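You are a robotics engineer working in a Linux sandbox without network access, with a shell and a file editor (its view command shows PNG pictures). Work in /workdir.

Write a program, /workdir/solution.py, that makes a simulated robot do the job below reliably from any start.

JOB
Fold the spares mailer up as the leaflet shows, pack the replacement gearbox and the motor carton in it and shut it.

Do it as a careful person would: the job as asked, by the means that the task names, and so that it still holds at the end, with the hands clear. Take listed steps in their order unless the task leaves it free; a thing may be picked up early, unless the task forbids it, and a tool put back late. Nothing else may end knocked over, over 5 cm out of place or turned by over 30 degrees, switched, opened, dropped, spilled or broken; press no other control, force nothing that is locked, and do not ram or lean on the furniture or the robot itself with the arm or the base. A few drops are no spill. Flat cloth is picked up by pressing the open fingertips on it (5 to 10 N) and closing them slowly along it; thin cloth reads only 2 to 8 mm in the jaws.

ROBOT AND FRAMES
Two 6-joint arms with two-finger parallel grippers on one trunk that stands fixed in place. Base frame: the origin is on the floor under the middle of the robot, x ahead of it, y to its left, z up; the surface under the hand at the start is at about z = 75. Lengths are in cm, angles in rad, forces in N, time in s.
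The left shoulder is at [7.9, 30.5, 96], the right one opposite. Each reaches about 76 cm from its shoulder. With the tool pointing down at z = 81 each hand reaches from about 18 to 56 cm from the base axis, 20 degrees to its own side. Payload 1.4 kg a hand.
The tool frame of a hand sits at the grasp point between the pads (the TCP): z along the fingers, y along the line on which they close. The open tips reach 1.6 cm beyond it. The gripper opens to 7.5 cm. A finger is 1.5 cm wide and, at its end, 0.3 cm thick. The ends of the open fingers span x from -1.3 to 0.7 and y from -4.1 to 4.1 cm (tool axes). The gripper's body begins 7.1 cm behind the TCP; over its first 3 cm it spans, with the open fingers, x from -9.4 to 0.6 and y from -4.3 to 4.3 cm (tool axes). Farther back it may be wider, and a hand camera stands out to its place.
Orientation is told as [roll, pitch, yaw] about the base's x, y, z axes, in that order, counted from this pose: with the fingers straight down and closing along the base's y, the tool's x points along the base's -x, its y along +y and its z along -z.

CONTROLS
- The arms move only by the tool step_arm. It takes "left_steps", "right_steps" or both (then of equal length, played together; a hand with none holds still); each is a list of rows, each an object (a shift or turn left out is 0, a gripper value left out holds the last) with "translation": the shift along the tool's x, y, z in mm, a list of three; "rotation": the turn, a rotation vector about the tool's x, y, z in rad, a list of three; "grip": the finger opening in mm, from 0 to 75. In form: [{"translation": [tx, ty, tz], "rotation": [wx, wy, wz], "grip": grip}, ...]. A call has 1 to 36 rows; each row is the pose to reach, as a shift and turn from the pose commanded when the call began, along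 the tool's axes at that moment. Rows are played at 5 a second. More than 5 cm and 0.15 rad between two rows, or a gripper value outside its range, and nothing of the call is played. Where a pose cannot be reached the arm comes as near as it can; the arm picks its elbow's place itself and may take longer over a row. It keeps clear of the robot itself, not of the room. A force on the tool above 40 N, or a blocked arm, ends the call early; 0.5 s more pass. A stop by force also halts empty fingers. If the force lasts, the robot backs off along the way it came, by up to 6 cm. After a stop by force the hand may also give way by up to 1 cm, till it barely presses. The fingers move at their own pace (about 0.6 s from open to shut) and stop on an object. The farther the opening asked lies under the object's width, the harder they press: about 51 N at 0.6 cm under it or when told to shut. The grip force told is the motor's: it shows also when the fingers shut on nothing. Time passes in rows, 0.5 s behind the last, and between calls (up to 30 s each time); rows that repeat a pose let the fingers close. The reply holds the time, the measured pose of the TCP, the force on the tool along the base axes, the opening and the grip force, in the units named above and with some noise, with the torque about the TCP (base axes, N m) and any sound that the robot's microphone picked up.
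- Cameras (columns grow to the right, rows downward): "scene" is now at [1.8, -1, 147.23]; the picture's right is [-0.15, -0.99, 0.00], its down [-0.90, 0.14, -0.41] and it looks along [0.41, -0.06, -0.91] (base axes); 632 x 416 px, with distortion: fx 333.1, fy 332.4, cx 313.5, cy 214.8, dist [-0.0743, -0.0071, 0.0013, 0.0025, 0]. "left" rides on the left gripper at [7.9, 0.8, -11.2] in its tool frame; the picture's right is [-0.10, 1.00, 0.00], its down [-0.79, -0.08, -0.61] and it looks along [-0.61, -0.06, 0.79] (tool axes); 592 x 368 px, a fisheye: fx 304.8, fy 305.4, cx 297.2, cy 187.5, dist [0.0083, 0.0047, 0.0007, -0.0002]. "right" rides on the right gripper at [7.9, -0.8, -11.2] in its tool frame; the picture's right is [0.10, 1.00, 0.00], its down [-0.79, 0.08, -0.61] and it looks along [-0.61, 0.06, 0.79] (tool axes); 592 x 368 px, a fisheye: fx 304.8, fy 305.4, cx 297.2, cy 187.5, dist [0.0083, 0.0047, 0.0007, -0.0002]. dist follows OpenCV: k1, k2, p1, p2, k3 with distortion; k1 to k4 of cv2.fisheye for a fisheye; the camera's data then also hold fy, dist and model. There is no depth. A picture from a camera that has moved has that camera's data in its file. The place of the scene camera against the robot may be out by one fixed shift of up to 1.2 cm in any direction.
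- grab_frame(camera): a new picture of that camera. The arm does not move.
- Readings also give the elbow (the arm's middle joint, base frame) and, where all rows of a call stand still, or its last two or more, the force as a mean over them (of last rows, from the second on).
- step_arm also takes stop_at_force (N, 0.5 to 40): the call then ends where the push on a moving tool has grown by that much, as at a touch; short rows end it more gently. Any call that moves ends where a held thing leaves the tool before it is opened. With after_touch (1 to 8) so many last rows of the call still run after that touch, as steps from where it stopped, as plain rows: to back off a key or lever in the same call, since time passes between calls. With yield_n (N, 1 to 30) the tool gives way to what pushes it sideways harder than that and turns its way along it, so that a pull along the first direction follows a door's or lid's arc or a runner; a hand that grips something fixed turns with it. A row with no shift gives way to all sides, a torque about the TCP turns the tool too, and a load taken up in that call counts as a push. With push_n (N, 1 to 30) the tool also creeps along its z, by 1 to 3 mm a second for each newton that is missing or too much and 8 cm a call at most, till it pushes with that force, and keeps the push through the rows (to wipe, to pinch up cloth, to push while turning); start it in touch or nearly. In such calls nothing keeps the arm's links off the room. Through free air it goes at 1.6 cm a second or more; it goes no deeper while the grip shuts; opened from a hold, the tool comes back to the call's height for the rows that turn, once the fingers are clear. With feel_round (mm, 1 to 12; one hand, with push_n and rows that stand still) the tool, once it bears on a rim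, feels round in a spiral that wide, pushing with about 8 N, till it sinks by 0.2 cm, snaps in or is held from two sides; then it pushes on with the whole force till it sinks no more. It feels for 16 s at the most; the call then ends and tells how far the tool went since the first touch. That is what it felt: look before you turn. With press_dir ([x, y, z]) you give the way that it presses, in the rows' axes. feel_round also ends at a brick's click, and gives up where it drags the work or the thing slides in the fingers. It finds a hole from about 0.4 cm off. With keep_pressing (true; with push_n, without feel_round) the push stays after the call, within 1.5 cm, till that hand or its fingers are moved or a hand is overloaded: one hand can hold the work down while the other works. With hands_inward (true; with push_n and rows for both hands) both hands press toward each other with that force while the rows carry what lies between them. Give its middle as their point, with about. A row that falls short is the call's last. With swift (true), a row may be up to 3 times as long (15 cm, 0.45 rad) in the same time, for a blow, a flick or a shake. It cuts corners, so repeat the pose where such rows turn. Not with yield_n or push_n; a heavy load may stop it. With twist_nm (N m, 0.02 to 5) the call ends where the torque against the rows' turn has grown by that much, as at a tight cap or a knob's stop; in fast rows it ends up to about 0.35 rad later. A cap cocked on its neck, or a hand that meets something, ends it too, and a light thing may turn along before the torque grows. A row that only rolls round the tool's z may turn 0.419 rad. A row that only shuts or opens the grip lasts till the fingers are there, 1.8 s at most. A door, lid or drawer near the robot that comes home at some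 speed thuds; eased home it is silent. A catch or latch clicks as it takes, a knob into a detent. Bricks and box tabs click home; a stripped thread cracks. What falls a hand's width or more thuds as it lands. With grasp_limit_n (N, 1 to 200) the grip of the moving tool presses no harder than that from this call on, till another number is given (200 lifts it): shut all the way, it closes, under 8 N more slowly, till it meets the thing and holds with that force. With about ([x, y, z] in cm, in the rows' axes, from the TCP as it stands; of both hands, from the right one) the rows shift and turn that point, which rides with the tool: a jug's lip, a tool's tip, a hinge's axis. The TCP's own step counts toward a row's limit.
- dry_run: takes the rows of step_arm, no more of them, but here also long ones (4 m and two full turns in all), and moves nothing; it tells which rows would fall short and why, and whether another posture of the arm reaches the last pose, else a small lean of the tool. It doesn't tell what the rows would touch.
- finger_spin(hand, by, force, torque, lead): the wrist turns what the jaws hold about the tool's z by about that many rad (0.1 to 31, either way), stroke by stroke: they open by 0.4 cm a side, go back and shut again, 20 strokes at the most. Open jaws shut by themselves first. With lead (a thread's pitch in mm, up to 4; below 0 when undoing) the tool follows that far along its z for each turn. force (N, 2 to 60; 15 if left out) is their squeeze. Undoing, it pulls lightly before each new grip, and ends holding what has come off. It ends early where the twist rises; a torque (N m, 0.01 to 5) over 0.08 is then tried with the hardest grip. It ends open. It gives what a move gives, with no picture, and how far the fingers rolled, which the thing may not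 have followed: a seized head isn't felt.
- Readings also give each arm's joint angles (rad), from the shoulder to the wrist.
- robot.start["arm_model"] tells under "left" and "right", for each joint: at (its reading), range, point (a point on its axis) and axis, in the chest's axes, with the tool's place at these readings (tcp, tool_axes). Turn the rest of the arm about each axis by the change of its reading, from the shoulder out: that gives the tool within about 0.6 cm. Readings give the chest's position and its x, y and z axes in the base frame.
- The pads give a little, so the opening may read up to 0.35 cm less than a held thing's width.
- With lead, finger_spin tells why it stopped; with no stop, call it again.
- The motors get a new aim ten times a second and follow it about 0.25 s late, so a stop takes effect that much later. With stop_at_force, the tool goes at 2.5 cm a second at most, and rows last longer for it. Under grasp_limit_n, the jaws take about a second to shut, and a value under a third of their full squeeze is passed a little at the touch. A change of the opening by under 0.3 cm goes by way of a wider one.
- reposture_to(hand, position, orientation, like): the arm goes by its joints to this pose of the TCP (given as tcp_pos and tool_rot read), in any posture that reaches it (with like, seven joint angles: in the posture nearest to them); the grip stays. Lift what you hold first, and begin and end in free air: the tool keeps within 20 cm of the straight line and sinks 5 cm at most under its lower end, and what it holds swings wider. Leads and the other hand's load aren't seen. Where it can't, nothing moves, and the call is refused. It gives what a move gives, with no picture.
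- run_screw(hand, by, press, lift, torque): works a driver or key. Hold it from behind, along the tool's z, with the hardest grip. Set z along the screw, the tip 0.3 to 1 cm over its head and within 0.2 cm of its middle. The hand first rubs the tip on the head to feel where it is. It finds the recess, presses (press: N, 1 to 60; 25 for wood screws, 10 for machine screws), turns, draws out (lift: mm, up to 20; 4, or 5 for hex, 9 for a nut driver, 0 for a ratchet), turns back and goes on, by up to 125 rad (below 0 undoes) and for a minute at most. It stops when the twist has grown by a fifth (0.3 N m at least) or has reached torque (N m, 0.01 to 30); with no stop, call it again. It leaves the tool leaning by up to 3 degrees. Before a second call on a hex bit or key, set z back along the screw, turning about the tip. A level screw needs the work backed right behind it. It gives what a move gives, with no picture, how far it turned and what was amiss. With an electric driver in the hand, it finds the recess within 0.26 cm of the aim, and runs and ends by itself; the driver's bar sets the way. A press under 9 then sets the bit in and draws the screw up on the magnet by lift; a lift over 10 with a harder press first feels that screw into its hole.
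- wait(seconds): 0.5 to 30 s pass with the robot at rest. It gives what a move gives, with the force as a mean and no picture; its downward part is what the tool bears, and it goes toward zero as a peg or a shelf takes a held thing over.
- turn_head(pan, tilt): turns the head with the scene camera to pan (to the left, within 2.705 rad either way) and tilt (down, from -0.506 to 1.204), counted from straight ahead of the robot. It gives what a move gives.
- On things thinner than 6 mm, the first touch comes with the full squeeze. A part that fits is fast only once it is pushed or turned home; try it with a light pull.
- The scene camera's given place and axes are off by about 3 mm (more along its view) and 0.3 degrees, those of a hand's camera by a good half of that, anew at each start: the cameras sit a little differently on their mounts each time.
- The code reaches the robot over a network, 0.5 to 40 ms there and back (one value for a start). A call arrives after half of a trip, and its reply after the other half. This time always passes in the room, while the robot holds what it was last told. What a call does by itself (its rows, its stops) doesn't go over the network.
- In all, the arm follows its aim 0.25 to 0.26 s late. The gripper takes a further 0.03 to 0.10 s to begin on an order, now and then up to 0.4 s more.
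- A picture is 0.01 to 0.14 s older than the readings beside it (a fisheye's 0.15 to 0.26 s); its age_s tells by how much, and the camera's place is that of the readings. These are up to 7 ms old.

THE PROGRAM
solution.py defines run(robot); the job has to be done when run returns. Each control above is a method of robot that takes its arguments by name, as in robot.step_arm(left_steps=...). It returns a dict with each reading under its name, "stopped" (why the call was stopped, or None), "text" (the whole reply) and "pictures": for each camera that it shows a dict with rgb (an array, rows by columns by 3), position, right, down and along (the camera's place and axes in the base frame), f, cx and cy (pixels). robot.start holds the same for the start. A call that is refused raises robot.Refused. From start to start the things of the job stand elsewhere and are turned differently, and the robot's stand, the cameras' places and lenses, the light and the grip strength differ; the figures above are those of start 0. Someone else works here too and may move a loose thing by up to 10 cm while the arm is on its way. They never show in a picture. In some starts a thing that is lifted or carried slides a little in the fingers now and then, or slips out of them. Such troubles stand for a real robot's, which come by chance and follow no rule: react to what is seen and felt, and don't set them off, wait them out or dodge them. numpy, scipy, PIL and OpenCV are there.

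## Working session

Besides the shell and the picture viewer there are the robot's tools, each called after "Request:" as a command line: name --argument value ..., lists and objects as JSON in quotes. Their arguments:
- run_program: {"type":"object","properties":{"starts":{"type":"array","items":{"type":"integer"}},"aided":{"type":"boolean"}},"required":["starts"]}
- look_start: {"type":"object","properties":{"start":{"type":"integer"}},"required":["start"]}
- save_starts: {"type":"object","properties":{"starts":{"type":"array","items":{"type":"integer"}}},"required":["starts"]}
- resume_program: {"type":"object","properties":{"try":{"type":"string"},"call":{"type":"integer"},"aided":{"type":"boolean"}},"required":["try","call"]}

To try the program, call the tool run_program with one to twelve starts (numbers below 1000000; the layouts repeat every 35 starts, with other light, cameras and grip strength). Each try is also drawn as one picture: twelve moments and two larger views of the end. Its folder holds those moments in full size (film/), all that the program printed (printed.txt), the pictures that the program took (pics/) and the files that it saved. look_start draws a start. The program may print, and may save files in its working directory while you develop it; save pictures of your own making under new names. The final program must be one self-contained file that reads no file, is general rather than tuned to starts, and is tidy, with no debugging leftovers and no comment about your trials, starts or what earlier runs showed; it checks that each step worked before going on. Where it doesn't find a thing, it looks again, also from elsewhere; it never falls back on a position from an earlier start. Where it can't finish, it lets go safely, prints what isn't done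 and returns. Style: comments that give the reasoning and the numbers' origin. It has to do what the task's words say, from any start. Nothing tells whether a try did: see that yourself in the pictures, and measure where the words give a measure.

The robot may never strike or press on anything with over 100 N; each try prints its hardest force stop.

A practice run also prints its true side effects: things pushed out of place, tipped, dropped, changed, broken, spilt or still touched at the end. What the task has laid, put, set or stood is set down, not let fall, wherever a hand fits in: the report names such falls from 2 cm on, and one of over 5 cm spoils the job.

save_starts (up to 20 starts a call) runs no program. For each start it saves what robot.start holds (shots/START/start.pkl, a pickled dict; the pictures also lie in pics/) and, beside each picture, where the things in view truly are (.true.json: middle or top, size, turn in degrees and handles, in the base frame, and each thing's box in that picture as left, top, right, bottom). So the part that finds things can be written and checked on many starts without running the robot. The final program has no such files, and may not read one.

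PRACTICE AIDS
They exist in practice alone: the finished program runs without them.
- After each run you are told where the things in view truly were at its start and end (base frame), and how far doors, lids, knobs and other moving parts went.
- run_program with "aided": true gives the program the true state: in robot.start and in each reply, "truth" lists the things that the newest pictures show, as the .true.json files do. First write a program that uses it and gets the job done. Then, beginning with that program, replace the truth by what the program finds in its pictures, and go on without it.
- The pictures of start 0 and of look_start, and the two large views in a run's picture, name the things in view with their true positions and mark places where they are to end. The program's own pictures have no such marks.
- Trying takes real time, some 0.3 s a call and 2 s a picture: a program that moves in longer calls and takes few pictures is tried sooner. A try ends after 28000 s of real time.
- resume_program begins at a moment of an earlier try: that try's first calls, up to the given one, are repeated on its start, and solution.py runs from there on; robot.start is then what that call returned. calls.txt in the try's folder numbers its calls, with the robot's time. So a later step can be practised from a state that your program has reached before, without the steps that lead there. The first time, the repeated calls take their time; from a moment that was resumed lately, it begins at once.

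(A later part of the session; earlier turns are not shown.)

```bash
cd /workdir && sed -n 1,300p src/p3.py
```

```text
# ------------------------------------------------------------------------------------ the job

class Side:
    """Poses for one hand, told along the mailer's edges from the middle of its base.

    u runs toward the hand's own side, v toward the robot and z up from the table, so the
    same numbers serve both hands.
    """

    def __init__(self, hand, place):
        axes = about_z(wrap(place[2], np.pi / 2))
        self.origin = np.array([place[0], place[1], TABLE])
        self.u, self.v = SIGN[hand] * axes[:, 1], -axes[:, 0]

    def lean(self, out=0.0, back=0.0, spin=0.0):
        """At rest the fingers point down and close along u, with the camera toward the robot.

        In degrees: `spin` turns the camera toward the hand's own side, then the wrist leans
        `back` toward the robot and `out` to its own side.
        """
        plane = sind(out) * self.u + cosd(out) * UP
        across = cosd(out) * self.u - sind(out) * UP
        along = -(cosd(back) * plane + sind(back) * self.v)
        camera = cosd(spin) * (cosd(back) * self.v - sind(back) * plane) + sind(spin) * across
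        return np.column_stack([camera, np.cross(along, camera), along])

    def __call__(self, u, v, z, out=0.0, back=0.0, grip=0.0, spin=0.0):
        return Pose(self.origin + u * self.u + v * self.v + z * UP, self.lean(out, back, spin), grip)


class Crease:
    """A crease through `point`, whose flap points along `flat` at 0 degrees and along `square` at 90."""

    def __init__(self, point, flat, square):
        self.point, self.flat, self.square = point, flat, square

    def along(self, angle):
        return cosd(angle) * self.flat + sind(angle) * self.square

    def at(self, angle, radius):
        return self.point + radius * self.along(angle)

    def polar(self, point):
        a, b = (point - self.point) @ self.flat, (point - self.point) @ self.square
        return (np.degrees(np.arctan2(b, a)) + 90) % 360 - 90, np.hypot(a, b)


def between(table, value):
    """The rest of a table's row where its first column has `value`."""
    table = np.array(table, float)
    return [np.interp(value, table[:, 0], column) for column in table[:, 1:].T]


class Job:
    def __init__(self, arms, eyes):
        self.arms, self.eyes, self.move = arms, eyes, arms.move

    def side(self, hand):
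        return Side(hand, self.eyes.place)

    def middle(self):
        """The place on the table where both arms reach all round the box, 41.5 cm ahead by their readings."""
        return [41.5, 0] + sum(self.arms.error(hand, inverse(hand, [38, 0, TABLE + 3], TOOL_DOWN)[0]) for hand in HANDS)[:2] / 2

    def lid_hand(self):
        return "left" if np.cos(self.eyes.place[2]) > 0 else "right"

    def press(self, pin, force=15):
        return [pin.raised(1.5), pin, pin.pushing(-force * UP)]

    def lift_off(self, hand, by=2):
        pose = self.arms.aim[hand].pushing(0)
        return [pose, pose.raised(by)]

    def crank(self, hand, crease, way, force, inward=0.0, step=20):
        """Push a flap round its crease, each step from where the finger has got to; gives the angle.

        `way` lists angles up to the goal, each with the finger's radius and the hand's lean there.
        The flap gives way at about `force`.
        """
        side, goal = self.side(hand), way[-1][0]
        for _ in range(int(240 / step)):
            angle, reach = crease.polar(self.arms.pose(hand).tip)
            push = self.arms.exerted(hand) @ crease.along(angle + 90)
            note(f'  crank {angle:.0f} {reach:.1f} {push:.1f}', 2)
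            if angle > goal - 3 or push > 1.5 * force + 3:
                break
            push = np.clip(push, 0.4 * force, 1.4 * force)
            path = []
            for a in np.linspace(angle, min(angle + step, goal), 3)[1:]:
                radius, *lean = between(way, a)
                path.append(Pose(crease.at(a, reach + np.clip(1.5 * (radius - reach), -0.9, 0.9)), side.lean(*lean), 0,
                                 push * crease.along(a + 90) - inward * min(push, force) * crease.along(a)))
            self.move({hand: path}, 15)
        return angle

    def uncrank(self, hand, crease, way, rest):
        """The poses that let a flap spring back to `rest` behind the finger."""
        angle, reach = crease.polar(self.arms.pose(hand).tip)
        return [Pose(crease.at(a, reach), self.side(hand).lean(*between(way, a)[1:]))
                for a in np.linspace(angle, rest, 6)[1:]]

    def start_crease(self, work, hinge, length, v, lift, goal):
        """Bend a flat flap by friction on its edge; `lift` is the force that bends its crease."""
        w, hold = self.side(work), OTHER[work]
        pin, edge = self.arms.aim[hold], w(hinge + length + 0.1, v, 0)
        crease = Crease(w(hinge, v, 0).tip, w.u, UP)
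        beside = edge.shifted(w.u)
        butt = 6.5
        self.move({work: beside.raised(1.5)}, settle=1)
        self.move({work: [beside, beside.pushing(-4 * UP), edge.pushing(-4 * UP - 3 * w.u), edge.pushing(-4 * UP - (butt + 1) * w.u)],
                   hold: [pin] * 3 + [pin.pushing(pin.force + butt / 2 * w.u)]}, 8); note('butt')
        for _ in range(7):
            angle, reach = crease.polar(self.arms.pose(work).tip)
            if angle > goal - 3 or reach < length - 1.8:
                break
            a = min(angle + 14, goal + 30 / length)
            self.move({work: Pose(crease.at(a, reach), edge.axes, 0, lift * crease.along(a + 90) - butt * crease.along(a))}, 6); note('  lift', 2)
        note('lift')
        self.move({work: [Pose(crease.at(angle - 12, reach), edge.axes, 0, -3 * w.u), Pose(crease.at(angle - 20, reach + 0.3), edge.axes), w(hinge + length + 1.5, v, 3, 10)], hold: pin}, 10); note('let go')

    def get_under(self, work, edge, v, back=10):
        w = self.side(work)
        self.move({work: [w(edge + 1.5, v, 1.5, 45, back), w(edge - 1.4, v, 1.2, 45, back)]}, 10); note('under')

    def front_wall(self):
        hold = self.lid_hand()
        work = OTHER[hold]
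        w, h = self.side(work), self.side(hold)
        self.move({work: [w(2, 0, 8, 15, 10)] + self.press(w(0, 0, 0.3, 15, 10)), hold: h(27, 0, 6)})
        self.start_crease(hold, 4.65, 20.2, 0, 1.2, 38)
        self.move({work: self.lift_off(work, 3) + [w(13, 2.5, 3, 45, 10)], hold: [h(26, 2, 11, 20, 10), h(16, 2.5, 11, 25, 10), h(12, 2.5, 3, 25, 10)]}); note('over')
        self.move({hold: self.press(h(12, 2.5, 0.4, 25, 10), 4)}); note('tilt')
        self.get_under(work, 10.5, 2.5)
        self.move({hold: self.lift_off(hold, 5) + [h(3, 2.5, 4, 45, 10)] + self.press(h(2, 2.5, 0.3, 45, 10))}); note('pin')
        crease = Crease(w(4.65, 2.5, 0).tip, w.u, UP)
        self.crank(work, crease, [(30, 4.6, 45, 10), (146, 4.6, 48, 10)], 6.5, 0.1); note('140')
        self.move({work: self.bearing(work, -14 * UP - 5.5 * w.u)}, 8); note('hold')

    def bearing(self, hand, force, lean=None):
        """The pose that exerts `force` where the fingertips are now."""
        return Pose(self.arms.pose(hand).tip, self.arms.aim[hand].axes if lean is None else lean, self.arms.aim[hand].grip, force)

    def back_wall(self):
        work = self.lid_hand()
        hold = OTHER[work]
        w, h = self.side(work), self.side(hold)
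        self.move({work: self.lift_off(work) + [w(10, 2.5, 11, 45, 10), w(27, 2, 9, 55, 10), w(26.5, 2, 1, 55, 10), w(23, 2, 1, 55, 10), w(18, 2, 1.8, 55, 10)]}); note('under')
        crease = Crease(w(4.65, 2, 0).tip, w.u, UP)
        leans = [(20, 13.5, 55, 10), (50, 13, 62, 10), (90, 12.5, 55, 10)]
        self.crank(work, crease, leans, 2, 0, 20); note('108')
        self.move({work: [w(9.5, 2, 12.5, 58, 10), w(15, 2, 11, 62, 10), w(19.5, 2, 7, 64, 10), w(19, 2, 1.8, 66, 10), w(12, 2, 1.2, 66, 10)]})
        self.move({work: w(9.2, 2, 1.1, 66, 10)}, 7); note('back')
        leans = [(30, 4.8, 66, 10), (90, 4.8, 60, 10), (126, 4.7, 52, 10), (152, 4.7, 42, 10)]
        self.crank(work, crease, leans[:3], 7.5); note('110')
        self.eyes.look({"back wall": 130, "lid": 3}); w, h = self.side(work), self.side(hold)
        front = Crease(h(4.65, 2.5, 0).tip, h.u, UP)
        back = self.uncrank(hold, front, [(100, 0, 58, 10), (140, 0, 48, 10)], 93)
        self.move({hold: [pose.pushing(-2 * h.u) for pose in back], work: self.bearing(work, -3.8 * w.u - 5 * UP)}, 8); note('F back')
        self.eyes.look({"front wall": 105, "back wall": 130}); w = self.side(work); crease = Crease(w(4.65, 2, 0).tip, w.u, UP)
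        self.crank(work, crease, leans, 11, 0.1); note('150')
        self.move({work: self.bearing(work, -16 * UP - 7 * w.u)}, 8); note('hold')
        self.arms.wait(20); note('hold')
        self.move({work: self.uncrank(work, crease, leans, 70) + [w(16, 2, 3, 62, 10), w(24, 4, 8, 50, 10)],
                   hold: back[-1:] * 5 + [h(11, 2.5, 5, 55, 10), h(18, 4, 9, 30, 10)]}, 10); note('off')

    def hold_front(self, hand, lean=3.0, grip=0.0):
        """The pose that pinches the front wall when that faces the robot."""
        return self.side(hand)(3.5, 4.65 + 3.8 * sind(lean), 3.8, 34, lean, grip, 90)

    def face_robot(self):
        hand = self.lid_hand()
        h = self.side(hand)
        grasp = h(-5.05, 2.5, 3.8, -6, 12, 3.5)
        self.move({hand: [h(24, 8, 18, 20, 10), h(12, 12, 24, 0, 25), h(-5, 5, 22, 0, 20), grasp.backed(5), grasp]})
        self.move({hand: grasp.gripping(0)}, settle=1); note('pinch')
        self.carry(hand, [*self.middle(), -np.pi / 2])
        return hand

    def carry(self, hand, goal):
        grasp, place = self.arms.aim[hand], self.eyes.place
        centre, shift = np.array([*place[:2], TABLE]), np.array([*(goal[:2] - place[:2]), 0])
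        swing = wrap(goal[2] - place[2])
        self.move({hand: [Pose(centre + k * shift + about_z(k * swing) @ (grasp.tip - centre), about_z(k * swing) @ grasp.axes) for k in np.linspace(0, 1, 5)[1:]]}, settle=2); note('turned')
        self.eyes.place = np.array(goal)
        self.eyes.look()

    def ears(self, work):
        hold = OTHER[work]
        w = self.side(work)
        self.move({hold: self.hold_front(hold).pushing(-12 * UP)}, 8)
        self.move({work: [w(20, 0, 10, 30, 20), w(17, -7.5, 2, 45, 25)]}); note('pin')
        for end, leans in ((-1, [(45, 3.2, 45, 25, 0), (90, 3.2, 45, 25, -20), (136, 3.1, 42, 30, -38)]),
                           (1, [(0, 3.1, 30, 42, 0), (45, 3.1, 30, 35, 0), (90, 3.1, 35, 25, 0), (115, 3.1, 35, 15, 15), (135, 3.1, 35, 5, 35)])):
            crease = Crease(w(8.49, end * 4.75, 1.7).tip, w.u, -end * w.v)
            self.move({work: [w(15, end * 7, 1.8, *leans[0][2:4]), Pose(crease.at(-35, 3.3), w.lean(*leans[0][2:])), Pose(crease.at(10, 3.2), w.lean(*leans[0][2:]))]})
            self.crank(work, crease, leans, 1.6 if end < 0 else 2.2, 0.25, 30); self.arms.wait(10); note('ear')
            self.move({work: self.uncrank(work, crease, leans, 70) + [w(15, end * 1, 2, 30, 35)]}); note('out')

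    def nudge(self, work):
        w = self.side(work)
        self.move({work: [w(17, -6, 8, 55, 15), w(15, -11, 10, 55, 15), w(10.5, -11, 10, 55, 15)]})
        self.move({work: w(10.5, -4.5, 10.5, 55, 15)}, 8); note('nudge')
        self.move({work: [w(11, -8.5, 10, 55, 15), w(16, -8.5, 9, 55, 15)]}, 8); note('nudged')

    def trace(self, hand, poses, most, speed=12):
        """Follow poses against a resistance: each is led by the force that the last one needed."""
        for pose in poses:
            force = self.arms.exerted(hand)
            self.move({hand: pose.pushing(force * min(0.85, most / max(np.linalg.norm(force), 0.1)))}, speed); note('  trace', 2)

    def side_wall(self, work):
        hold = OTHER[work]
        w, h = self.side(work), self.side(hold)
        held = self.arms.aim[hold]
        self.move({work: [w(20, 1, 5, 50, 15), w(24, 1.5, 1.8, 55, 15)]})
        tilt, pivot = turn(np.radians(7) * np.cross(w.u, UP)), h(8.83, 0, 0).tip
        self.move({hold: [held.pushing(0), Pose(pivot + tilt @ (held.tip - pivot), tilt @ held.axes)]}, 8); note('tilt')
        self.move({work: [w(22.5, 1.5, 1.4, 55, 15), w(19, 1.5, 1.4, 55, 15)]}, 10); note('under')
        self.move({hold: [held.pushing(0), held]}, 8); note('down')

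        def rolling(wall, bend, out, grip, back=30, v=0.3):
            """The inner fingertip on the inner wall, 4 cm from the roll."""
            u = 8.83 + 6.3 * cosd(wall) + 3.8 * cosd(wall + bend) + 0.3 * sind(wall + bend)
            z = 6.3 * sind(wall) + 3.8 * sind(wall + bend) - 0.3 * cosd(wall + bend)
            return w(u + grip / 2 * cosd(out), v, z - grip / 2 * sind(out), out, back, grip)
        self.move({work: [rolling(20, 0, 55, 0, 15, 1.5), rolling(40, 5, 55, 0, 15, 1.5), rolling(60, 10, 50, 0, 20, 1), rolling(78, 15, 40, 0), rolling(88, 25, 30, 0)]}, 12); note('up')
        self.trace(work, [rolling(92, 45, 25, 6.5), rolling(93, 70, 22, 6.5), rolling(92, 90, 20, 6.5), rolling(90, 108, 20, 5.5),
                          rolling(90, 125, 10, 4.2), rolling(90, 140, 3, 3.2), w(7.9, 0.3, 2.5, 0, 30, 2.4)], 5)
        z = self.arms.pose(work).tip[2] - TABLE
        self.move({work: [w(8, 0.3, z + 0.1, 0, 30, 2), w(8.4, 0.3, z + 0.3, 0, 30, 0.95)]}, 5, settle=3); note('close')
        for force in (6, 12, 18):
            if "click" in self.arms.reply["text"]:
                break
            self.move({work: w(8.4, 0.3, z - 0.3, 0, 30, 0.9).pushing(-force * UP)}, 5, settle=3); note('down')
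        clicked = "click" in self.arms.reply["text"]
        self.move({work: self.bearing(work, (0, 0, 0))}, 8); note('slack')
        self.move({work: w(8.4, 0.3, z, 0, 30, 3.5)}, 5, settle=3); note('open')
        self.move({work: [w(8.4, 0.3, z, 0, 30, 3.5).backed(6), w(17, 3, 10, 30, 20, 3.5)]}); note('off')
        return clicked

    def wing(self, work):
        w = self.side(work)
        slope = self.eyes.angle["back wall"] + self.eyes.angle["lid"]
        along, normal = sind(slope) * UP - cosd(slope) * w.v, cosd(slope) * UP + sind(slope) * w.v
        root = w(7.7, -5.3, 5.8).tip + 5 * along
        crease = Crease(root, w.u, normal)

        def holding(angle, grip=0.0):
            fingers, camera = -unit(crease.along(angle) + 0.7 * along), unit(0.7 * crease.along(angle) - along)
            return Pose(crease.at(angle, 2.5) - 0.8 * along, np.column_stack([camera, np.cross(fingers, camera), fingers]), grip)

        def pushing(out, ahead, *lean, grip=4.0):
            """The outer fingertip `out` from the crease and `ahead` of the lid."""
            axes = w.lean(*lean)
            return Pose(root - 0.5 * along + out * w.u + ahead * normal - grip / 2 * SIGN[work] * axes[:, 1], axes, grip)
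        grasp = holding(30, 5.5).shifted(crease.at(0, 3.4) - crease.at(30, 3.4))
        self.move({work: [grasp.backed(6), grasp]}); note('round')
        self.move({work: holding(30)}, 5, settle=2); note('pinch')
        self.move({work: [holding(angle) for angle in (60, 88)]}, 10); note('90')
        self.move({work: [pushing(0.2, 2.6, 3, 52, grip=2), pushing(0.1, 3.1, 8, 52).pushing(-1.5 * w.u)]}, 4, settle=1); note('open')
        self.move({work: [pushing(-1.5, 2.7, 25, 52).pushing(-2.3 * w.u - normal), pushing(-3, 0.3, 38, 55).pushing(-2.2 * w.u - 1.5 * normal)]}, 6); note('wing')
        self.arms.wait(12)
        self.move({work: [pushing(-1.5, 3, 38, 50), pushing(0.7, 4, 30, 50), pushing(2.5, 7, 30, 45), w(20, 3, 13, 30, 20)]}, 12); note('out')

    def fold_tuck(self, work, bend=116):
        w, angle = self.side(work), self.eyes.angle
        toward = lambda rise: cosd(rise) * w.v + sind(rise) * UP

        def holding(lid, rise, grip=0.0, force=0.0):
            along, camera = -cosd(42) * toward(rise) - sind(42) * w.u, cosd(42) * w.u - sind(42) * toward(rise)
            return Pose(w(3.7, -4.65 - 5.85 * cosd(angle['back wall']), 5.95).tip + 8.97 * toward(lid) + 2.5 * toward(rise),
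                        np.column_stack([camera, np.cross(along, camera), along]), grip, force * toward(lid + 90))
        lid = 180 - angle["back wall"] - angle["lid"]
        grasp = holding(lid, 85, 5.5).shifted(3.6 * (toward(lid - angle["tuck flap"]) - toward(85)))
        self.move({work: [w(20, 0, 18, 35, 10, 5.5, 45), grasp.backed(6), grasp]}); note('round')
        self.move({work: holding(lid, 85)}, 5, settle=2); note('pinch')
        hold = OTHER[work]
        held = self.arms.aim[hold]
        self.move({work: [holding(112, 50, 0, 2), holding(bend + 20, 12, 0, 3)],
                   hold: [held.pushing(held.force + pull * w.v) for pull in (1.5, 3.5)]}, 8); note('bent')
        self.arms.wait(10)
        grasp = holding(112, 55)
        self.move({work: grasp, hold: held}, 8); note('back')
        self.move({work: grasp.gripping(4)}, settle=1)
        self.move({work: [grasp.gripping(4).backed(6), w(20, -3, 16, 45, 15)]}); note('off')

    def let_go(self, hand):
        grasp = self.arms.aim[hand].pushing(0)
        self.move({hand: grasp}, 8)
        self.move({hand: grasp.gripping(3.5)}, settle=1)
        self.move({hand: grasp.gripping(3.5).backed(6)})

    def change_hands(self, hand):
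        other = OTHER[hand]
        self.let_go(other)
        grasp = self.hold_front(hand, 5, 3.5)
        self.move({other: self.side(other)(18, 4, 11, 30, 20), hand: grasp.backed(6)})
```

```bash
cd /workdir && sed -n 301,570p src/p3.py; cat dev/spy.py; cat dev/l.sh
```

```text
        self.move({hand: grasp}, 12)
        self.move({hand: grasp.gripping(0)}, settle=1); note('pinch')

    def locate(self, name):
        """Where a part lies on the table, or None; the hands must be out of the head camera's way."""
        for pan in (0, 0.45, -0.45):
            self.eyes.snap(pan)
            place = self.eyes.find_part(name)
            if place is not None:
                return place
        return None

    def grasp_for(self, place, box=None):
        """The hand, the pose and its lean to grip a part across its width, clear of a `box` standing there."""
        options = [(abs(roll) + cost + 30 * (SIGN[hand] * place[1] < 0), hand, roll, lean, flip)
                   for hand in HANDS for roll in range(-33, 34, 3) for flip in (0, np.pi)
                   for cost, lean in ((0, 22), (1, 33), (7, 6), (8, -12))]
        fitting = []
        for cost, hand, roll, lean, flip in sorted(options):
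            if fitting and cost > min(fitting)[0]:
                break
            axes = Rotation.from_euler("ZXY", [place[2] + flip, np.radians(roll), -np.radians(lean)]).as_matrix()
            grasp = Pose([place[0], place[1], TABLE + 0.5 + 1.2 * abs(sind(roll))], axes @ TOOL_DOWN, 6.5)
            room = min(self.arms.room(hand, pose) for pose in (grasp, grasp.backed(8)))
            clear = box is None or np.linalg.norm(grasp.backed(8).bulk()[:, :2] - box[:2], axis=1).min() > 16
            if room > 0.06 and clear and (place[0] > 35 or self.arms.reaches(hand, [grasp.backed(8), grasp.shifted([-0.5, 0, 0])])):
                fitting.append((cost + 20 * max(0.3 - room, 0), len(fitting), hand, grasp, lean))
        if not fitting:
            raise Failed("a part lies out of reach")
        return min(fitting)[2:]

    def holds_part(self, hand):
        return 1.6 < self.arms.width(hand) < 3.2

    def pick(self, name, place, box=None):
        """Lift a part from about `place`; gives the hand and its lean, or None if the part isn't held."""
        hand, grasp, lean = self.grasp_for(place, box)
        for _ in range(3):
            # A last look from close by is more exact, and shows if someone has moved the part.
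            self.move({hand: self.arms.sweep(hand, grasp.backed(8))}, settle=2)
            seen = self.eyes.find_part(name, self.eyes.from_hand(hand), place); note(f'over {name} {place} {seen} lean {lean}')
            if seen is None or self.grasp_for(seen, box)[0] != hand:
                break
            moved, place = np.linalg.norm(seen[:2] - place[:2]), seen
            before, (_, grasp, lean) = grasp, self.grasp_for(place, box)
            if moved < 2.5 and np.linalg.norm(turn_of(grasp.axes @ before.axes.T)) < 0.5:
                self.move({hand: [grasp.backed(4), grasp.raised(1.8 * abs(grasp.axes[2, 1]))]}, 10)
                self.move({hand: grasp.gripping(0)}, settle=2); note('grip')
                if self.holds_part(hand):
                    self.move({hand: grasp.gripping(0).backed(5)}, settle=1); note('up')
                if self.holds_part(hand):
                    return hand, lean
                self.move({hand: [self.arms.aim[hand].gripping(6.5)] * 3 + [grasp.backed(8)]})
                break
        self.park(hand)
        return None

    def set_aside(self, name, place, box=None):
        """Move a part to a free spot nearby that is out of the way and easy to reach."""
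        length, width, _ = PARTS[name]
        mailer = paint(self.eyes.outline(self.eyes.place, self.eyes.angle)) > 0
        on_table, out_of_way = (cv2.erode(distance_from(mask), np.ones((int(length * PER_CM), 1))) - width / 2
                                for mask in (~self.free | mailer, self.busy))
        stretch = np.hypot(MAP_X - SHOULDER[0], abs(MAP_Y) - SHOULDER[1]) - 25 * sind(self.grasp_for(place, box)[2])
        cost = (np.hypot(MAP_X - place[0], MAP_Y - place[1]) / 5 + (stretch - 39).clip(0)
                - 9 * np.minimum(on_table, 4) - 6 * np.minimum(out_of_way, 2))
        cost[(MAP_X < 35) | (MAP_Y * place[1] < 0) | (abs(MAP_Y) > 48) | (stretch > 46)] = np.inf
        spot = np.array([MAP_X.flat[cost.argmin()], MAP_Y.flat[cost.argmin()], TABLE + 0.55]); note(f'aside {spot}')
        picked = self.pick(name, place, box)
        if picked:
            hand, lean = picked
            down = Pose(spot, turn([0, -np.radians(lean), 0]) @ TOOL_DOWN)
            self.move({hand: self.arms.sweep(hand, down.backed(4))})
            if self.holds_part(hand):
                self.move({hand: [down.backed(1), down]}, 10); note('down')
                self.move({hand: down.gripping(6)}, settle=1)
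            self.move({hand: self.arms.aim[hand].gripping(6).backed(7)})
            self.park(hand)

    def pack(self, name, v, back):
        hand, out = self.pick(name, self.locate(name), self.eyes.place)
        w = self.side(hand)
        down = w(0, v, 0.9, out, back, 0, 90)
        self.move({hand: self.arms.sweep(hand, w(22, 8, 10, out, back, 0, 90)) + [w(0, 8, 10, out, back, 0, 90), w(0, v + 1, 8.5, out, back, 0, 90)]}); note('over')
        self.move({hand: [w(0, v, 3.5, out, back, 0, 90), down]}, 8, settle=1); note('in')
        self.move({hand: down.gripping(3.5)}, settle=1); note('open')
        self.move({hand: [w(0, v, 3.5, out, back, 3.5, 90), w(0, v + 1, 8.5, out, back, 3.5, 90), w(0, 8, 10, out, back, 3.5, 90), w(22, 6, 12, out, 10, 0, 45)]}); note('out')

    def lower_lid(self):
        rear = self.lid_hand()
        fore = OTHER[rear]
        a, b, angle = self.side(rear), self.side(fore), self.eyes.angle
        toward = lambda rise: cosd(rise) * b.u + sind(rise) * UP
        start, rest = 180 - angle["lid"] - angle["back wall"], angle["tuck flap"]

        def astride(rise, bend, forward=0.0, down=0.0, wall=89):
            ridge = a(4.65, 0, 0.13).tip + 5.88 * toward(180 - wall) + 8.97 * toward(rise)
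            near = ridge - 2 * toward(rise) + 0.13 * toward(rise + 90)
            far = ridge + 3.3 * toward(rise - bend) + 0.13 * toward(rise - bend + 90)
            out = np.degrees(np.arctan2((far - near)[2], (far - near) @ b.u))
            span, out = np.linalg.norm(far - near), max(out, 10)
            return Pose(near + span / 2 * toward(out), a.lean(out, 8), span, forward * b.u - down * UP)
        first = astride(start, rest, 0, 0, angle["back wall"])
        stop = b(4.9, 0, 3, 55, 10)
        self.move({fore: [b(14, 0, 8, 55, 10), stop.shifted(2 * b.u)], rear: [first.backed(8), first.backed(4)]})
        self.move({fore: stop, rear: first}, 6); note('astride')
        way = [(start - 10, rest + 10, 2, 2.5), (75, rest + 15, 2, 3), (60, rest + 15, 1, 3), (45, rest + 12, 0, 3), (26, rest, 0, 3)]
        self.move({rear: [astride(*row) for row in way], fore: [stop.pushing(-b.u)] * 2 + [stop, stop.shifted(3 * b.u), stop.shifted(7 * b.u)]}, 7, settle=2); note('down')
        self.move({rear: [astride(45, rest), astride(62, rest).backed(2), a(12, 0, 12, 60, 8, 7)], fore: [b(13, 0, 5, 50, 10), b(14, 0, 14, 30, 10)]}, 10); note('off')

    def shut(self):
        rear = self.lid_hand()
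        fore = OTHER[rear]
        a, b, angle = self.side(rear), self.side(fore), self.eyes.angle
        toward = lambda rise: cosd(rise) * b.u + sind(rise) * UP
        start, rest = 180 - angle["lid"] - angle["back wall"], angle["tuck flap"]

        def on_tuck(rise, bend, out, push):
            normal = toward(rise - bend + 90)
            return Pose(a(4.75, 0, 6).tip + 8.97 * toward(rise) + 4 * toward(rise - bend) + 0.25 * normal, b.lean(out, 8), 0, -push * normal)

        def behind(out, forward=0.0, down=0.0):
            return Pose(a(4.85, 0, 3.6).tip + 3.5 * toward(out), a.lean(out, 8), 7, forward * b.u - down * UP)
        touch = on_tuck(start, rest, 25, 0)
        self.move({fore: touch.raised(3), rear: behind(66).shifted(3 * a.u)})
        self.move({fore: [touch, on_tuck(start - 10, rest + 12, 25, 1.5)], rear: [behind(66).shifted(2 * a.u), behind(66, 0.5)]}, 5); note('touch')
        for tuck, back in (((44, 88, 32, 2.7), (66, 2)), ((45, 104, 40, 3.8), (66, 3.2)), ((47, 118, 42, 4.5), (66, 4)),
                           ((36, 117, 42, 4.5), (58, 4)), ((26, 110, 42, 4), (44, 4, 2))):
            self.move({fore: on_tuck(*tuck), rear: behind(*back)}, 4); note('bend')
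        self.move({fore: [on_tuck(21, 95, 42, 2), b(6, 0, 7.5, 45, 8), b(11, 0, 9, 45, 8)], rear: [behind(39, 2.5, 3.5), behind(39, 1, 3.5)]}, 6); note('free')
        self.move({rear: [behind(30, 0.5, 5), behind(21, 0, 10)], fore: b(7.5, 0, 3.8, 55, 8)}, 4); note('shut')
        front = b(4.9, 0, 3.8, 55, 8)
        self.move({rear: [behind(21, 0, 10), behind(21, 7, 9)], fore: [front, front.pushing(-7 * b.u)]}, 4, settle=1); note('squeeze')
        self.arms.wait(20)
        self.move({rear: [behind(21, 0, 4), behind(21), behind(21).shifted(a.u + 6 * UP)], fore: [front, front.shifted(b.u), b(10, 0, 6, 55, 8)]}, 5); note('off')

    def seat(self, work):
        w = self.side(work)
        top = w(6.9, 0, 6.3, 58, 15)
        self.move({work: [w(12, 0, 11, 58, 15), top.raised(2)]})
        for force in (10, 16, 22, 28):
            self.move({work: top.pushing(force * (0.25 * w.u - UP))}, 4, settle=2); note('seat')
            if "click" in self.arms.reply["text"]:
                break
        self.move({work: self.lift_off(work) + [w(17, 3, 10, 30, 20)]}, 12); note('seated')

    def park(self, *hands):
        """Take the hands out of the head camera's view of the table."""
        self.move({hand: self.arms.sweep(hand, Pose([27, 44 * SIGN[hand], TABLE + 20], TOOL_DOWN, 7.5))
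                   for hand in hands or HANDS}, 24)

    def calibrate(self, views, scatter):
        """Learn the arms' errors from the hands' views of the flat blank."""
        for _ in range(3):
            place, seen = self.eyes.place, []
            middle = [np.clip(place[0], 38, 43), 0, 0]
            for u, v, z, out, back, spin in views:
                self.move({hand: Side(hand, middle)(u, v, z, out, back, 7.5, spin) for hand in HANDS}, settle=2)
                seen += [(hand, self.arms.joints(hand), self.eyes.grab(hand)) for hand in HANDS]
            self.park()
            self.eyes.look()
            if np.linalg.norm((self.eyes.place - place) * [1, 1, 20]) < 0.5:       # nobody has moved the blank
                taught = [view[0] for view in seen if self.arms.error.learn(*view, place, scatter)]
                if min(map(taught.count, HANDS)) >= len(views) / 2:
                    return
        raise Failed("the hands' cameras don't find the blank's edges")

    def clear_table(self):
        """Choose where the long walls are folded, and move the parts out of the way; gives that place."""
        for _ in range(7):
            self.eyes.look()
            parts = {name: self.locate(name) for name in PARTS}
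            for name, place in parts.items():
                if place is None:
                    raise Failed(f"the {name} is not to be seen")
            start, free, far = self.eyes.place, self.eyes.free_table(parts), self.middle()[0]
            depth = MAP_X[free[:, abs(MAP_Y[0]) < 10].mean(1) > 0.7, 0]
            station = np.array([max(np.clip(depth[-1] - 24.5, far - 7.5, far), depth[0] + 4.5), 0,
                                start[2] - wrap(start[2], np.pi)])
            # The blank sweeps the table as it is turned, and the hands come in low from both sides.
            swept = [p for k in np.linspace(0, 1, 7) for p in self.eyes.outline(start + k * (station - start), {})]
            busy = distance_from(paint(swept) > 0) < 1.5
            busy |= np.hypot(MAP_X - np.clip(MAP_X, station[0], far), MAP_Y) < 23
            busy |= (MAP_X > station[0] - 6) & (MAP_X < far + 7) & (abs(MAP_Y - 3 * np.cos(station[2])) < 37)
            self.free, self.busy = free, busy
            in_way = [name for name, place in parts.items()
                      if busy[paint([on_map(footprint(name, place))]) > 0].any() or self.grasp_for(place)[2] < 20]; note(f'station {station} depth {depth[[0, -1]]} {parts} {in_way}'); sketch(free, busy)
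            if not in_way:
                return station
            self.set_aside(in_way[0], parts[in_way[0]])
        raise Failed("the parts could not be moved out of the way")

    def slide_blank(self, goal):
        """Slide the flat blank toward the place `goal` with a fingertip of each hand."""
        place = self.eyes.place
        # The fingertips slip on the card, so they go further round than it should.
        end = np.array([goal[0], goal[1], place[2] + np.clip(1.25 * (goal[2] - place[2]), -1.2, 1.2)])
        spots = np.mgrid[-18:19:2, -8:23:2, :1].reshape(3, -1).T
        nearest = np.linalg.norm(spots[:, None] - RIM, axis=2).argmin(1)
        spots = spots[((RIM[nearest] - spots) * RIM_NORMALS[nearest]).sum(1) > 1.6]
        tracks = np.array([spots @ about_z(p[2]).T + [p[0], p[1], TABLE + 0.3] for p in np.linspace(place, end, 5)])
        # The pair of spots must stay side by side, within easy reach, and over the table.
        awkward = {hand: (np.linalg.norm(tracks[..., :2] - SHOULDER[:2] * [1, SIGN[hand]], axis=2).max(0) - 46).clip(0)
                   + 2 * (np.maximum(np.linspace(place[0], end[0], 5)[:, None] - 5, 27) - tracks[..., 0]).max(0).clip(0) for hand in HANDS}
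        apart = (tracks[:, :, None, 1] - tracks[:, None, :, 1]).min(0)
        off_middle = np.linalg.norm((spots[:, None] + spots) / 2 - [0, 4, 0], axis=2)
        cost = awkward["left"][:, None] + awkward["right"] + 9 * (15 - apart).clip(0) - 0.3 * apart.clip(0, 22) + 0.2 * off_middle
        paths = {}
        for hand, spot in zip(HANDS, np.unravel_index(cost.argmin(), cost.shape)):
            bearing = np.arctan2(*(tracks[2, spot] - SHOULDER * [1, SIGN[hand], 1])[1::-1])
            for lean in (5, -12, 12, 19, 26, 33):
                axes = about_z(bearing) @ turn([0, -np.radians(lean), 0]) @ about_z(-bearing) @ TOOL_DOWN
                paths[hand] = [Pose(tip, axes) for tip in tracks[:, spot]]
                if min(self.arms.room(hand, p) for pose in paths[hand] for p in (pose.pushing(-8 * UP), pose.raised(5))) > 0.1:
                    break
            note(f'#{hand} lean {lean} spot {spots[spot]}', 0)
        self.move({hand: [path[0].raised(5)] + self.press(path[0], 8) for hand, path in paths.items()}); note('slide')
        self.move({hand: [b.pushing(3.5 * unit(b.tip - a.tip) - 8 * UP) for a, b in zip(path, path[1:])] for hand, path in paths.items()}, 5); note('slid')
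        self.move({hand: [self.bearing(hand, -2 * UP), self.bearing(hand, 0 * UP).raised(5)] for hand in HANDS})
        self.park()
        self.eyes.look()

    def prepare(self):
        self.park()
        self.eyes.find_blank()
        self.calibrate([(24, 4, 18, 0, 0, 70), (20, 0, 13, 20, 15, 45), (17, 3, 12, 10, 0, 95)], 3)
        station = self.clear_table()
        for _ in range(8):
            if np.all(abs(self.eyes.place - station) < [1.5, 2.5, 0.12]):
                break
            self.slide_blank(station)
        else:
            raise Failed("the blank could not be slid into place")
        self.calibrate([(23, 1, 6, 0, 0, 15), (11, 2, 6, 0, 25, 0), (11, 3, 6, 35, 5, 85), (12, 0, 6, 30, 38, 0),
                        (14, -5, 6, 45, 25, 0), (12, 2, 6, 58, 10, 0)], 1)

    def take_front(self, hand):
        grasp = self.hold_front(hand, 5, 3.5)
        self.move({hand: self.arms.sweep(hand, grasp.backed(9))})
        self.move({hand: grasp}, 12)
        self.move({hand: grasp.gripping(0)}, settle=1); note('pinch')

    def work(self):
        look = self.eyes.look
        self.front_wall(); look({"front wall": 142, "lid": 14, "tuck flap": 3, "back wall": 3}); need(F=120)
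        self.back_wall(); look({"front wall": 85, "back wall": 82, "lid": 10}); need(B=70)
        first = self.face_robot()
        for hand in (first, OTHER[first]):
            k = hand[0]
            self.change_hands(OTHER[hand]); look()
            self.ears(hand); look({f"{hand} front ear": 85, f"{hand} back ear": 85}); need(**{k + 'fe': 50, k + 'be': 50})
            if hand == first:
                self.nudge(hand)
            if not self.side_wall(hand):
                look({f"{hand} outer wall": 89, f"{hand} wall top": 80, f"{hand} inner wall": 100}); need(**{k + 't': 60})
                self.seat(hand)
            look({f"{hand} outer wall": 89, f"{hand} wall top": 80, f"{hand} inner wall": 100}); need(**{k + 't': 70})
            self.wing(hand); look({f"{hand} wing": 92})
        self.let_go(first); self.park(); look()
        self.pack("gearbox", 1.6, -2); self.park(); look()
        self.pack("motor carton", -1.9, 12); look()
        self.take_front("right")
        self.move({"right": self.hold_front("right").pushing(-12 * UP)}, 8); look()
        self.fold_tuck("left"); look({"tuck flap": 50, "lid": 0})
        self.move({"left": self.side("left")(26, 4, 14, 20, 10), "right": self.arms.aim["right"].pushing(0)})
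        self.carry("right", [*(self.middle() - [1.5, 0]), np.pi]); self.let_go("right")
        h = self.side("right")
        self.move({"right": [h(-5, 15, 16, 0, 20), h(20, 12, 16, 20, 10)]}); look()
        self.lower_lid(); look({"lid": 35, "tuck flap": 54})
        self.shut(); self.park(); look({"lid": 92, "tuck flap": 88})


# ================= DEV =================
import pickle, traceback
np.set_printoptions(precision=1,suppress=True,linewidth=250)
SH={'front wall':'F','back wall':'B','lid':'LID','tuck flap':'T','left front ear':'lfe','right front ear':'rfe','left back ear':'lbe','right back ear':'rbe','left outer wall':'lo','right outer wall':'ro','left wall top':'lt','right wall top':'rt','left inner wall':'li','right inner wall':'ri','left wing':'lw','right wing':'rw'}
_T={}; _REC=[]; J=None
def tru(r):
    t=r.get('truth',[]); t=t['things'] if isinstance(t,dict) else t
    _T.update({x['name'].replace('lid wing','wing'):x for x in t}); return _T
def true_state():
    m=_T.get('spares mailer')
    if not m: return None,None
    return np.array([*m['centre'][:2],np.radians(m['yaw'])]),{k:_T.get('spares mailer '+k,{}).get('now',0) for k in PANELS}
def tline():
    m=_T.get('spares mailer')
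    return '' if not m else f"M{m['centre']} {m['yaw']} tilt{m['tilt']} "+' '.join(f"{SH[k]}={v:.0f}" for k,v in true_state()[1].items() if abs(v)>=1.5)
_out=open('log.txt','w')
def say(*a): print(*a,file=_out,flush=True)
def extra(r): return [l for l in r['text'].split('\n') if not l.startswith(('t:','left_','right_','left j','right j','chest','head','stops so'))]
def note(n,level=1):
    if level==0: return say(n)
    r=J.arms.reply; o=''
    for h in HANDS:
        s=J.side(h); A=np.array([s.u,s.v,UP]); o+=f" {h[0].upper()}{A@(J.arms.pose(h).tip-s.origin)}F{A@J.arms.exerted(h)}w{J.arms.width(h):.2f}"
    say(f"{'#' if level>1 else ''}{r['t']} {n}:{o} |",tline())
class Spy:
    def __init__(s,r): s.r=r; s.start=r.start; s.Refused=r.Refused; tru(r.start); s.n=0; s.parts={}; s.scenes=0
    def __getattr__(s,n):
        def f(**k):
            s.n+=1; r=getattr(s.r,n)(**k); tru(r); s.scenes+=k.get('camera')=='scene'
            if n in ('step_arm','reposture_to','wait') and extra(r): say('   !',r['t'],extra(r))
            for p in ('replacement gearbox','motor carton'):
                if n=='grab_frame' and p in _T and np.abs(np.array(_T[p]['centre'])-s.parts.get(p,0)).max()>.5:
                    s.parts[p]=_T[p]['centre']; say('   @',p,_T[p]['centre'],_T[p]['yaw'],_T[p]['tilt'])
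            return r
        return f
def sketch(free,busy):
    im=J.eyes.rgb[...,::-1].copy(); im[~free]*=[.6,.6,1]; im[busy]*=[1,.7,.7]; cv2.imwrite(f'map{J.arms.robot.n:03d}.png',np.uint8(im[::-1,::-1]))
def snapshot():
    A,E=J.arms,J.eyes; pk=lambda d:{h:(p.tip,p.axes,p.grip,p.force) for h,p in d.items()}
    return dict(n=A.robot.n,scenes=A.robot.scenes,reply={k:v for k,v in A.reply.items() if k not in('pictures','truth')},sent=pk(A.sent),aim=pk(A.aim),mean=dict(A.error.mean),place=E.place.copy(),angle=dict(E.angle),rise=E.rise,backdrop=np.packbits(E.backdrop),true=true_state())
USE_TRUTH=False; _off=[np.zeros(3)]
_look=Eyes.look
def _look1(s,*a,**k):
    before=s.place.copy(),dict(s.angle); out=_look(s,*a,**k); p,an=true_state(); t=''
    if p is not None:
        d=s.place-p; d[2]=wrap(d[2]); t=f'err {d[:2]} {np.degrees(d[2]):.1f}'
        if USE_TRUTH: s.place=p+_off[0]*[1,1,0]; s.angle=an
        elif max(map(abs,an.values()))<2: _off[0]=d
    say(f"{s.arms.reply['t']} look {s.arms.robot.n} cost {s.cost:.0f} at {s.place[:2]} {np.degrees(s.place[2]):.0f} {t} "+' '.join(f"{SH[k]}:{v:.0f}"+(f"({an[k]:.0f})" if an and abs(an[k]-v)>3 else '') for k,v in s.angle.items() if abs(v-before[1][k])>3 or (an and abs(an[k]-v)>3)))
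    _REC.append(dict(snapshot(),before=before,args=(a,k))); pickle.dump(_REC,open('rec.pkl','wb')); return out
Eyes.look=_look1
def setup(robot):
    global J
    a=Arms(Spy(robot),Calibration()); J=Job(a,Eyes(a)); return J
def need(**k):
    inv={v:n for n,v in SH.items()}; an=true_state()[1]
    for n,v in k.items():
        if an and an[inv[n]]<v: raise Failed('need '+n)
#!/bin/bash
# l.sh RUNDIR-suffix from to : filtered log between sim times
cd /workdir; cat runs/$1/log.txt | sed 's/array//g; s/^#\([0-9]\)/\1/' | dev/f.sh 400 | awk -v a=$2 -v b=$3 '/^[0-9]/{t=$1+0} t>=a&&t<=b' | grep -v "^#rim\|^ *\(File\|~\|raise\|try\|Traceback\)\|^$" | cut -c1-${4:-170}
```

```bash
cd /workdir && for D in $(ls -d runs/053*); do echo == $D; tail -2 $D/log.txt | cut -c1-260; done
```

```text
== runs/053_start0
551.7 off: L[10.   0.1  5.7]F[1.4 0.4 1.1]w0.00 R[ 2.4  0.2 10.4]F[ 1.3 -0.2  1.6]w6.97 | M[41.8, 3.0, 75.1] -176.0 tilt0 F=91 B=89 LID=94 T=86 lfe=89 lbe=89 lw=99 lo=90 lt=78 li=102 rfe=89 rbe=89 rw=95 ro=90 rt=78 ri=101
554.9 look 303 cost 5 at [41.8  2.5] 184 err [-0.  -0.5] -0.3 F:92 B:87 LID:92 T:88 lfe:85(89) lbe:84(89) rfe:85(89)
== runs/053_start10
   @ motor carton [42.2, 1.0, 76.3] 166.0 0
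546.3 look 295 cost 5 at [43.6  3.5] 180 err [2.  0.4] 0.3 F:92 B:86(79) LID:92(77) T:88(101) lfe:85(89) lbe:83(90) rfe:85(89) rbe:85(90)
== runs/053_start13
   @ motor carton [41.1, 2.4, 76.3] 171.0 0
547.8 look 334 cost 6 at [42.5  6.2] 181 err [0.9 1.2] -0.1 F:92 B:86(89) LID:92 T:88 lfe:85(89) lbe:83(89) rfe:85(89) rbe:82(89)
== runs/053_start14
573.6 off: L[10.1  0.2  5.6]F[1.  0.4 0.9]w0.00 R[ 2.4  0.5 10.5]F[ 1.3 -0.4  1.2]w7.00 | M[41.7, 2.9, 75.1] -178.0 tilt0 F=91 B=89 LID=94 T=86 lfe=89 lbe=89 lw=91 lo=90 lt=79 li=101 rfe=89 rbe=89 rw=96 ro=90 rt=78 ri=101
577.0 look 321 cost 4 at [42.   3.8] 182 err [0.3 0.9] -0.0 F:92 B:86(89) LID:92 T:88 lfe:85(89) lbe:84(89) rfe:85(89) rbe:83(89)
== runs/053_start18
<run_path>.Failed: a move was cut short

== runs/053_start22
   @ motor carton [41.8, 1.1, 76.3] 173.0 0
577.9 look 319 cost 4 at [42.2  3. ] 181 err [ 0.7 -0.3] 0.4 F:92 B:87 LID:92 T:88 lfe:85(89) lbe:85(89) rfe:85(89)
== runs/053_start23
<run_path>.Failed: the parts could not be moved out of the way

== runs/053_start26
<run_path>.Failed: need lfe

== runs/053_start27
554.3 off: L[9.9 0.3 5.5]F[2.3 0.5 1.9]w0.00 R[ 2.4  0.4 10.4]F[ 1.7 -0.1  1.6]w6.97 | M[41.0, 1.6, 75.1] 177.0 tilt0 F=91 B=89 LID=94 T=86 lfe=89 lbe=89 lw=98 lo=90 lt=78 li=102 rfe=89 rbe=89 rw=95 ro=90 rt=78 ri=101
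557.5 look 310 cost 5 at [41.2  0.8] 177 err [ 0.2 -0.8] -0.2 F:92 B:87 LID:92 T:88 lfe:85(89) lbe:85(89) rfe:85(89) rbe:81(89) rw:98(95)
== runs/053_start33
TypeError: cannot unpack non-iterable NoneType object

== runs/053_start4
   @ motor carton [41.9, 1.3, 76.3] -179.0 0
577.3 look 309 cost 1 at [42.2  4.1] 189 err [0.5 0.8] 0.7 B:89 LID:92 T:88 lfe:85(89) lbe:83(89) rfe:85(89) rw:95(101)
== runs/053_start7
   @ motor carton [42.4, 1.5, 76.3] -7.0 0
592.0 look 350 cost 3 at [43.   4.6] 181 err [1.1 1. ] 0.5 F:90 B:89 LID:92(73) T:88(104) lfe:85(89) lbe:83(89) lw:93(97) lo:86(90) rfe:85(89) rbe:81(89)
```

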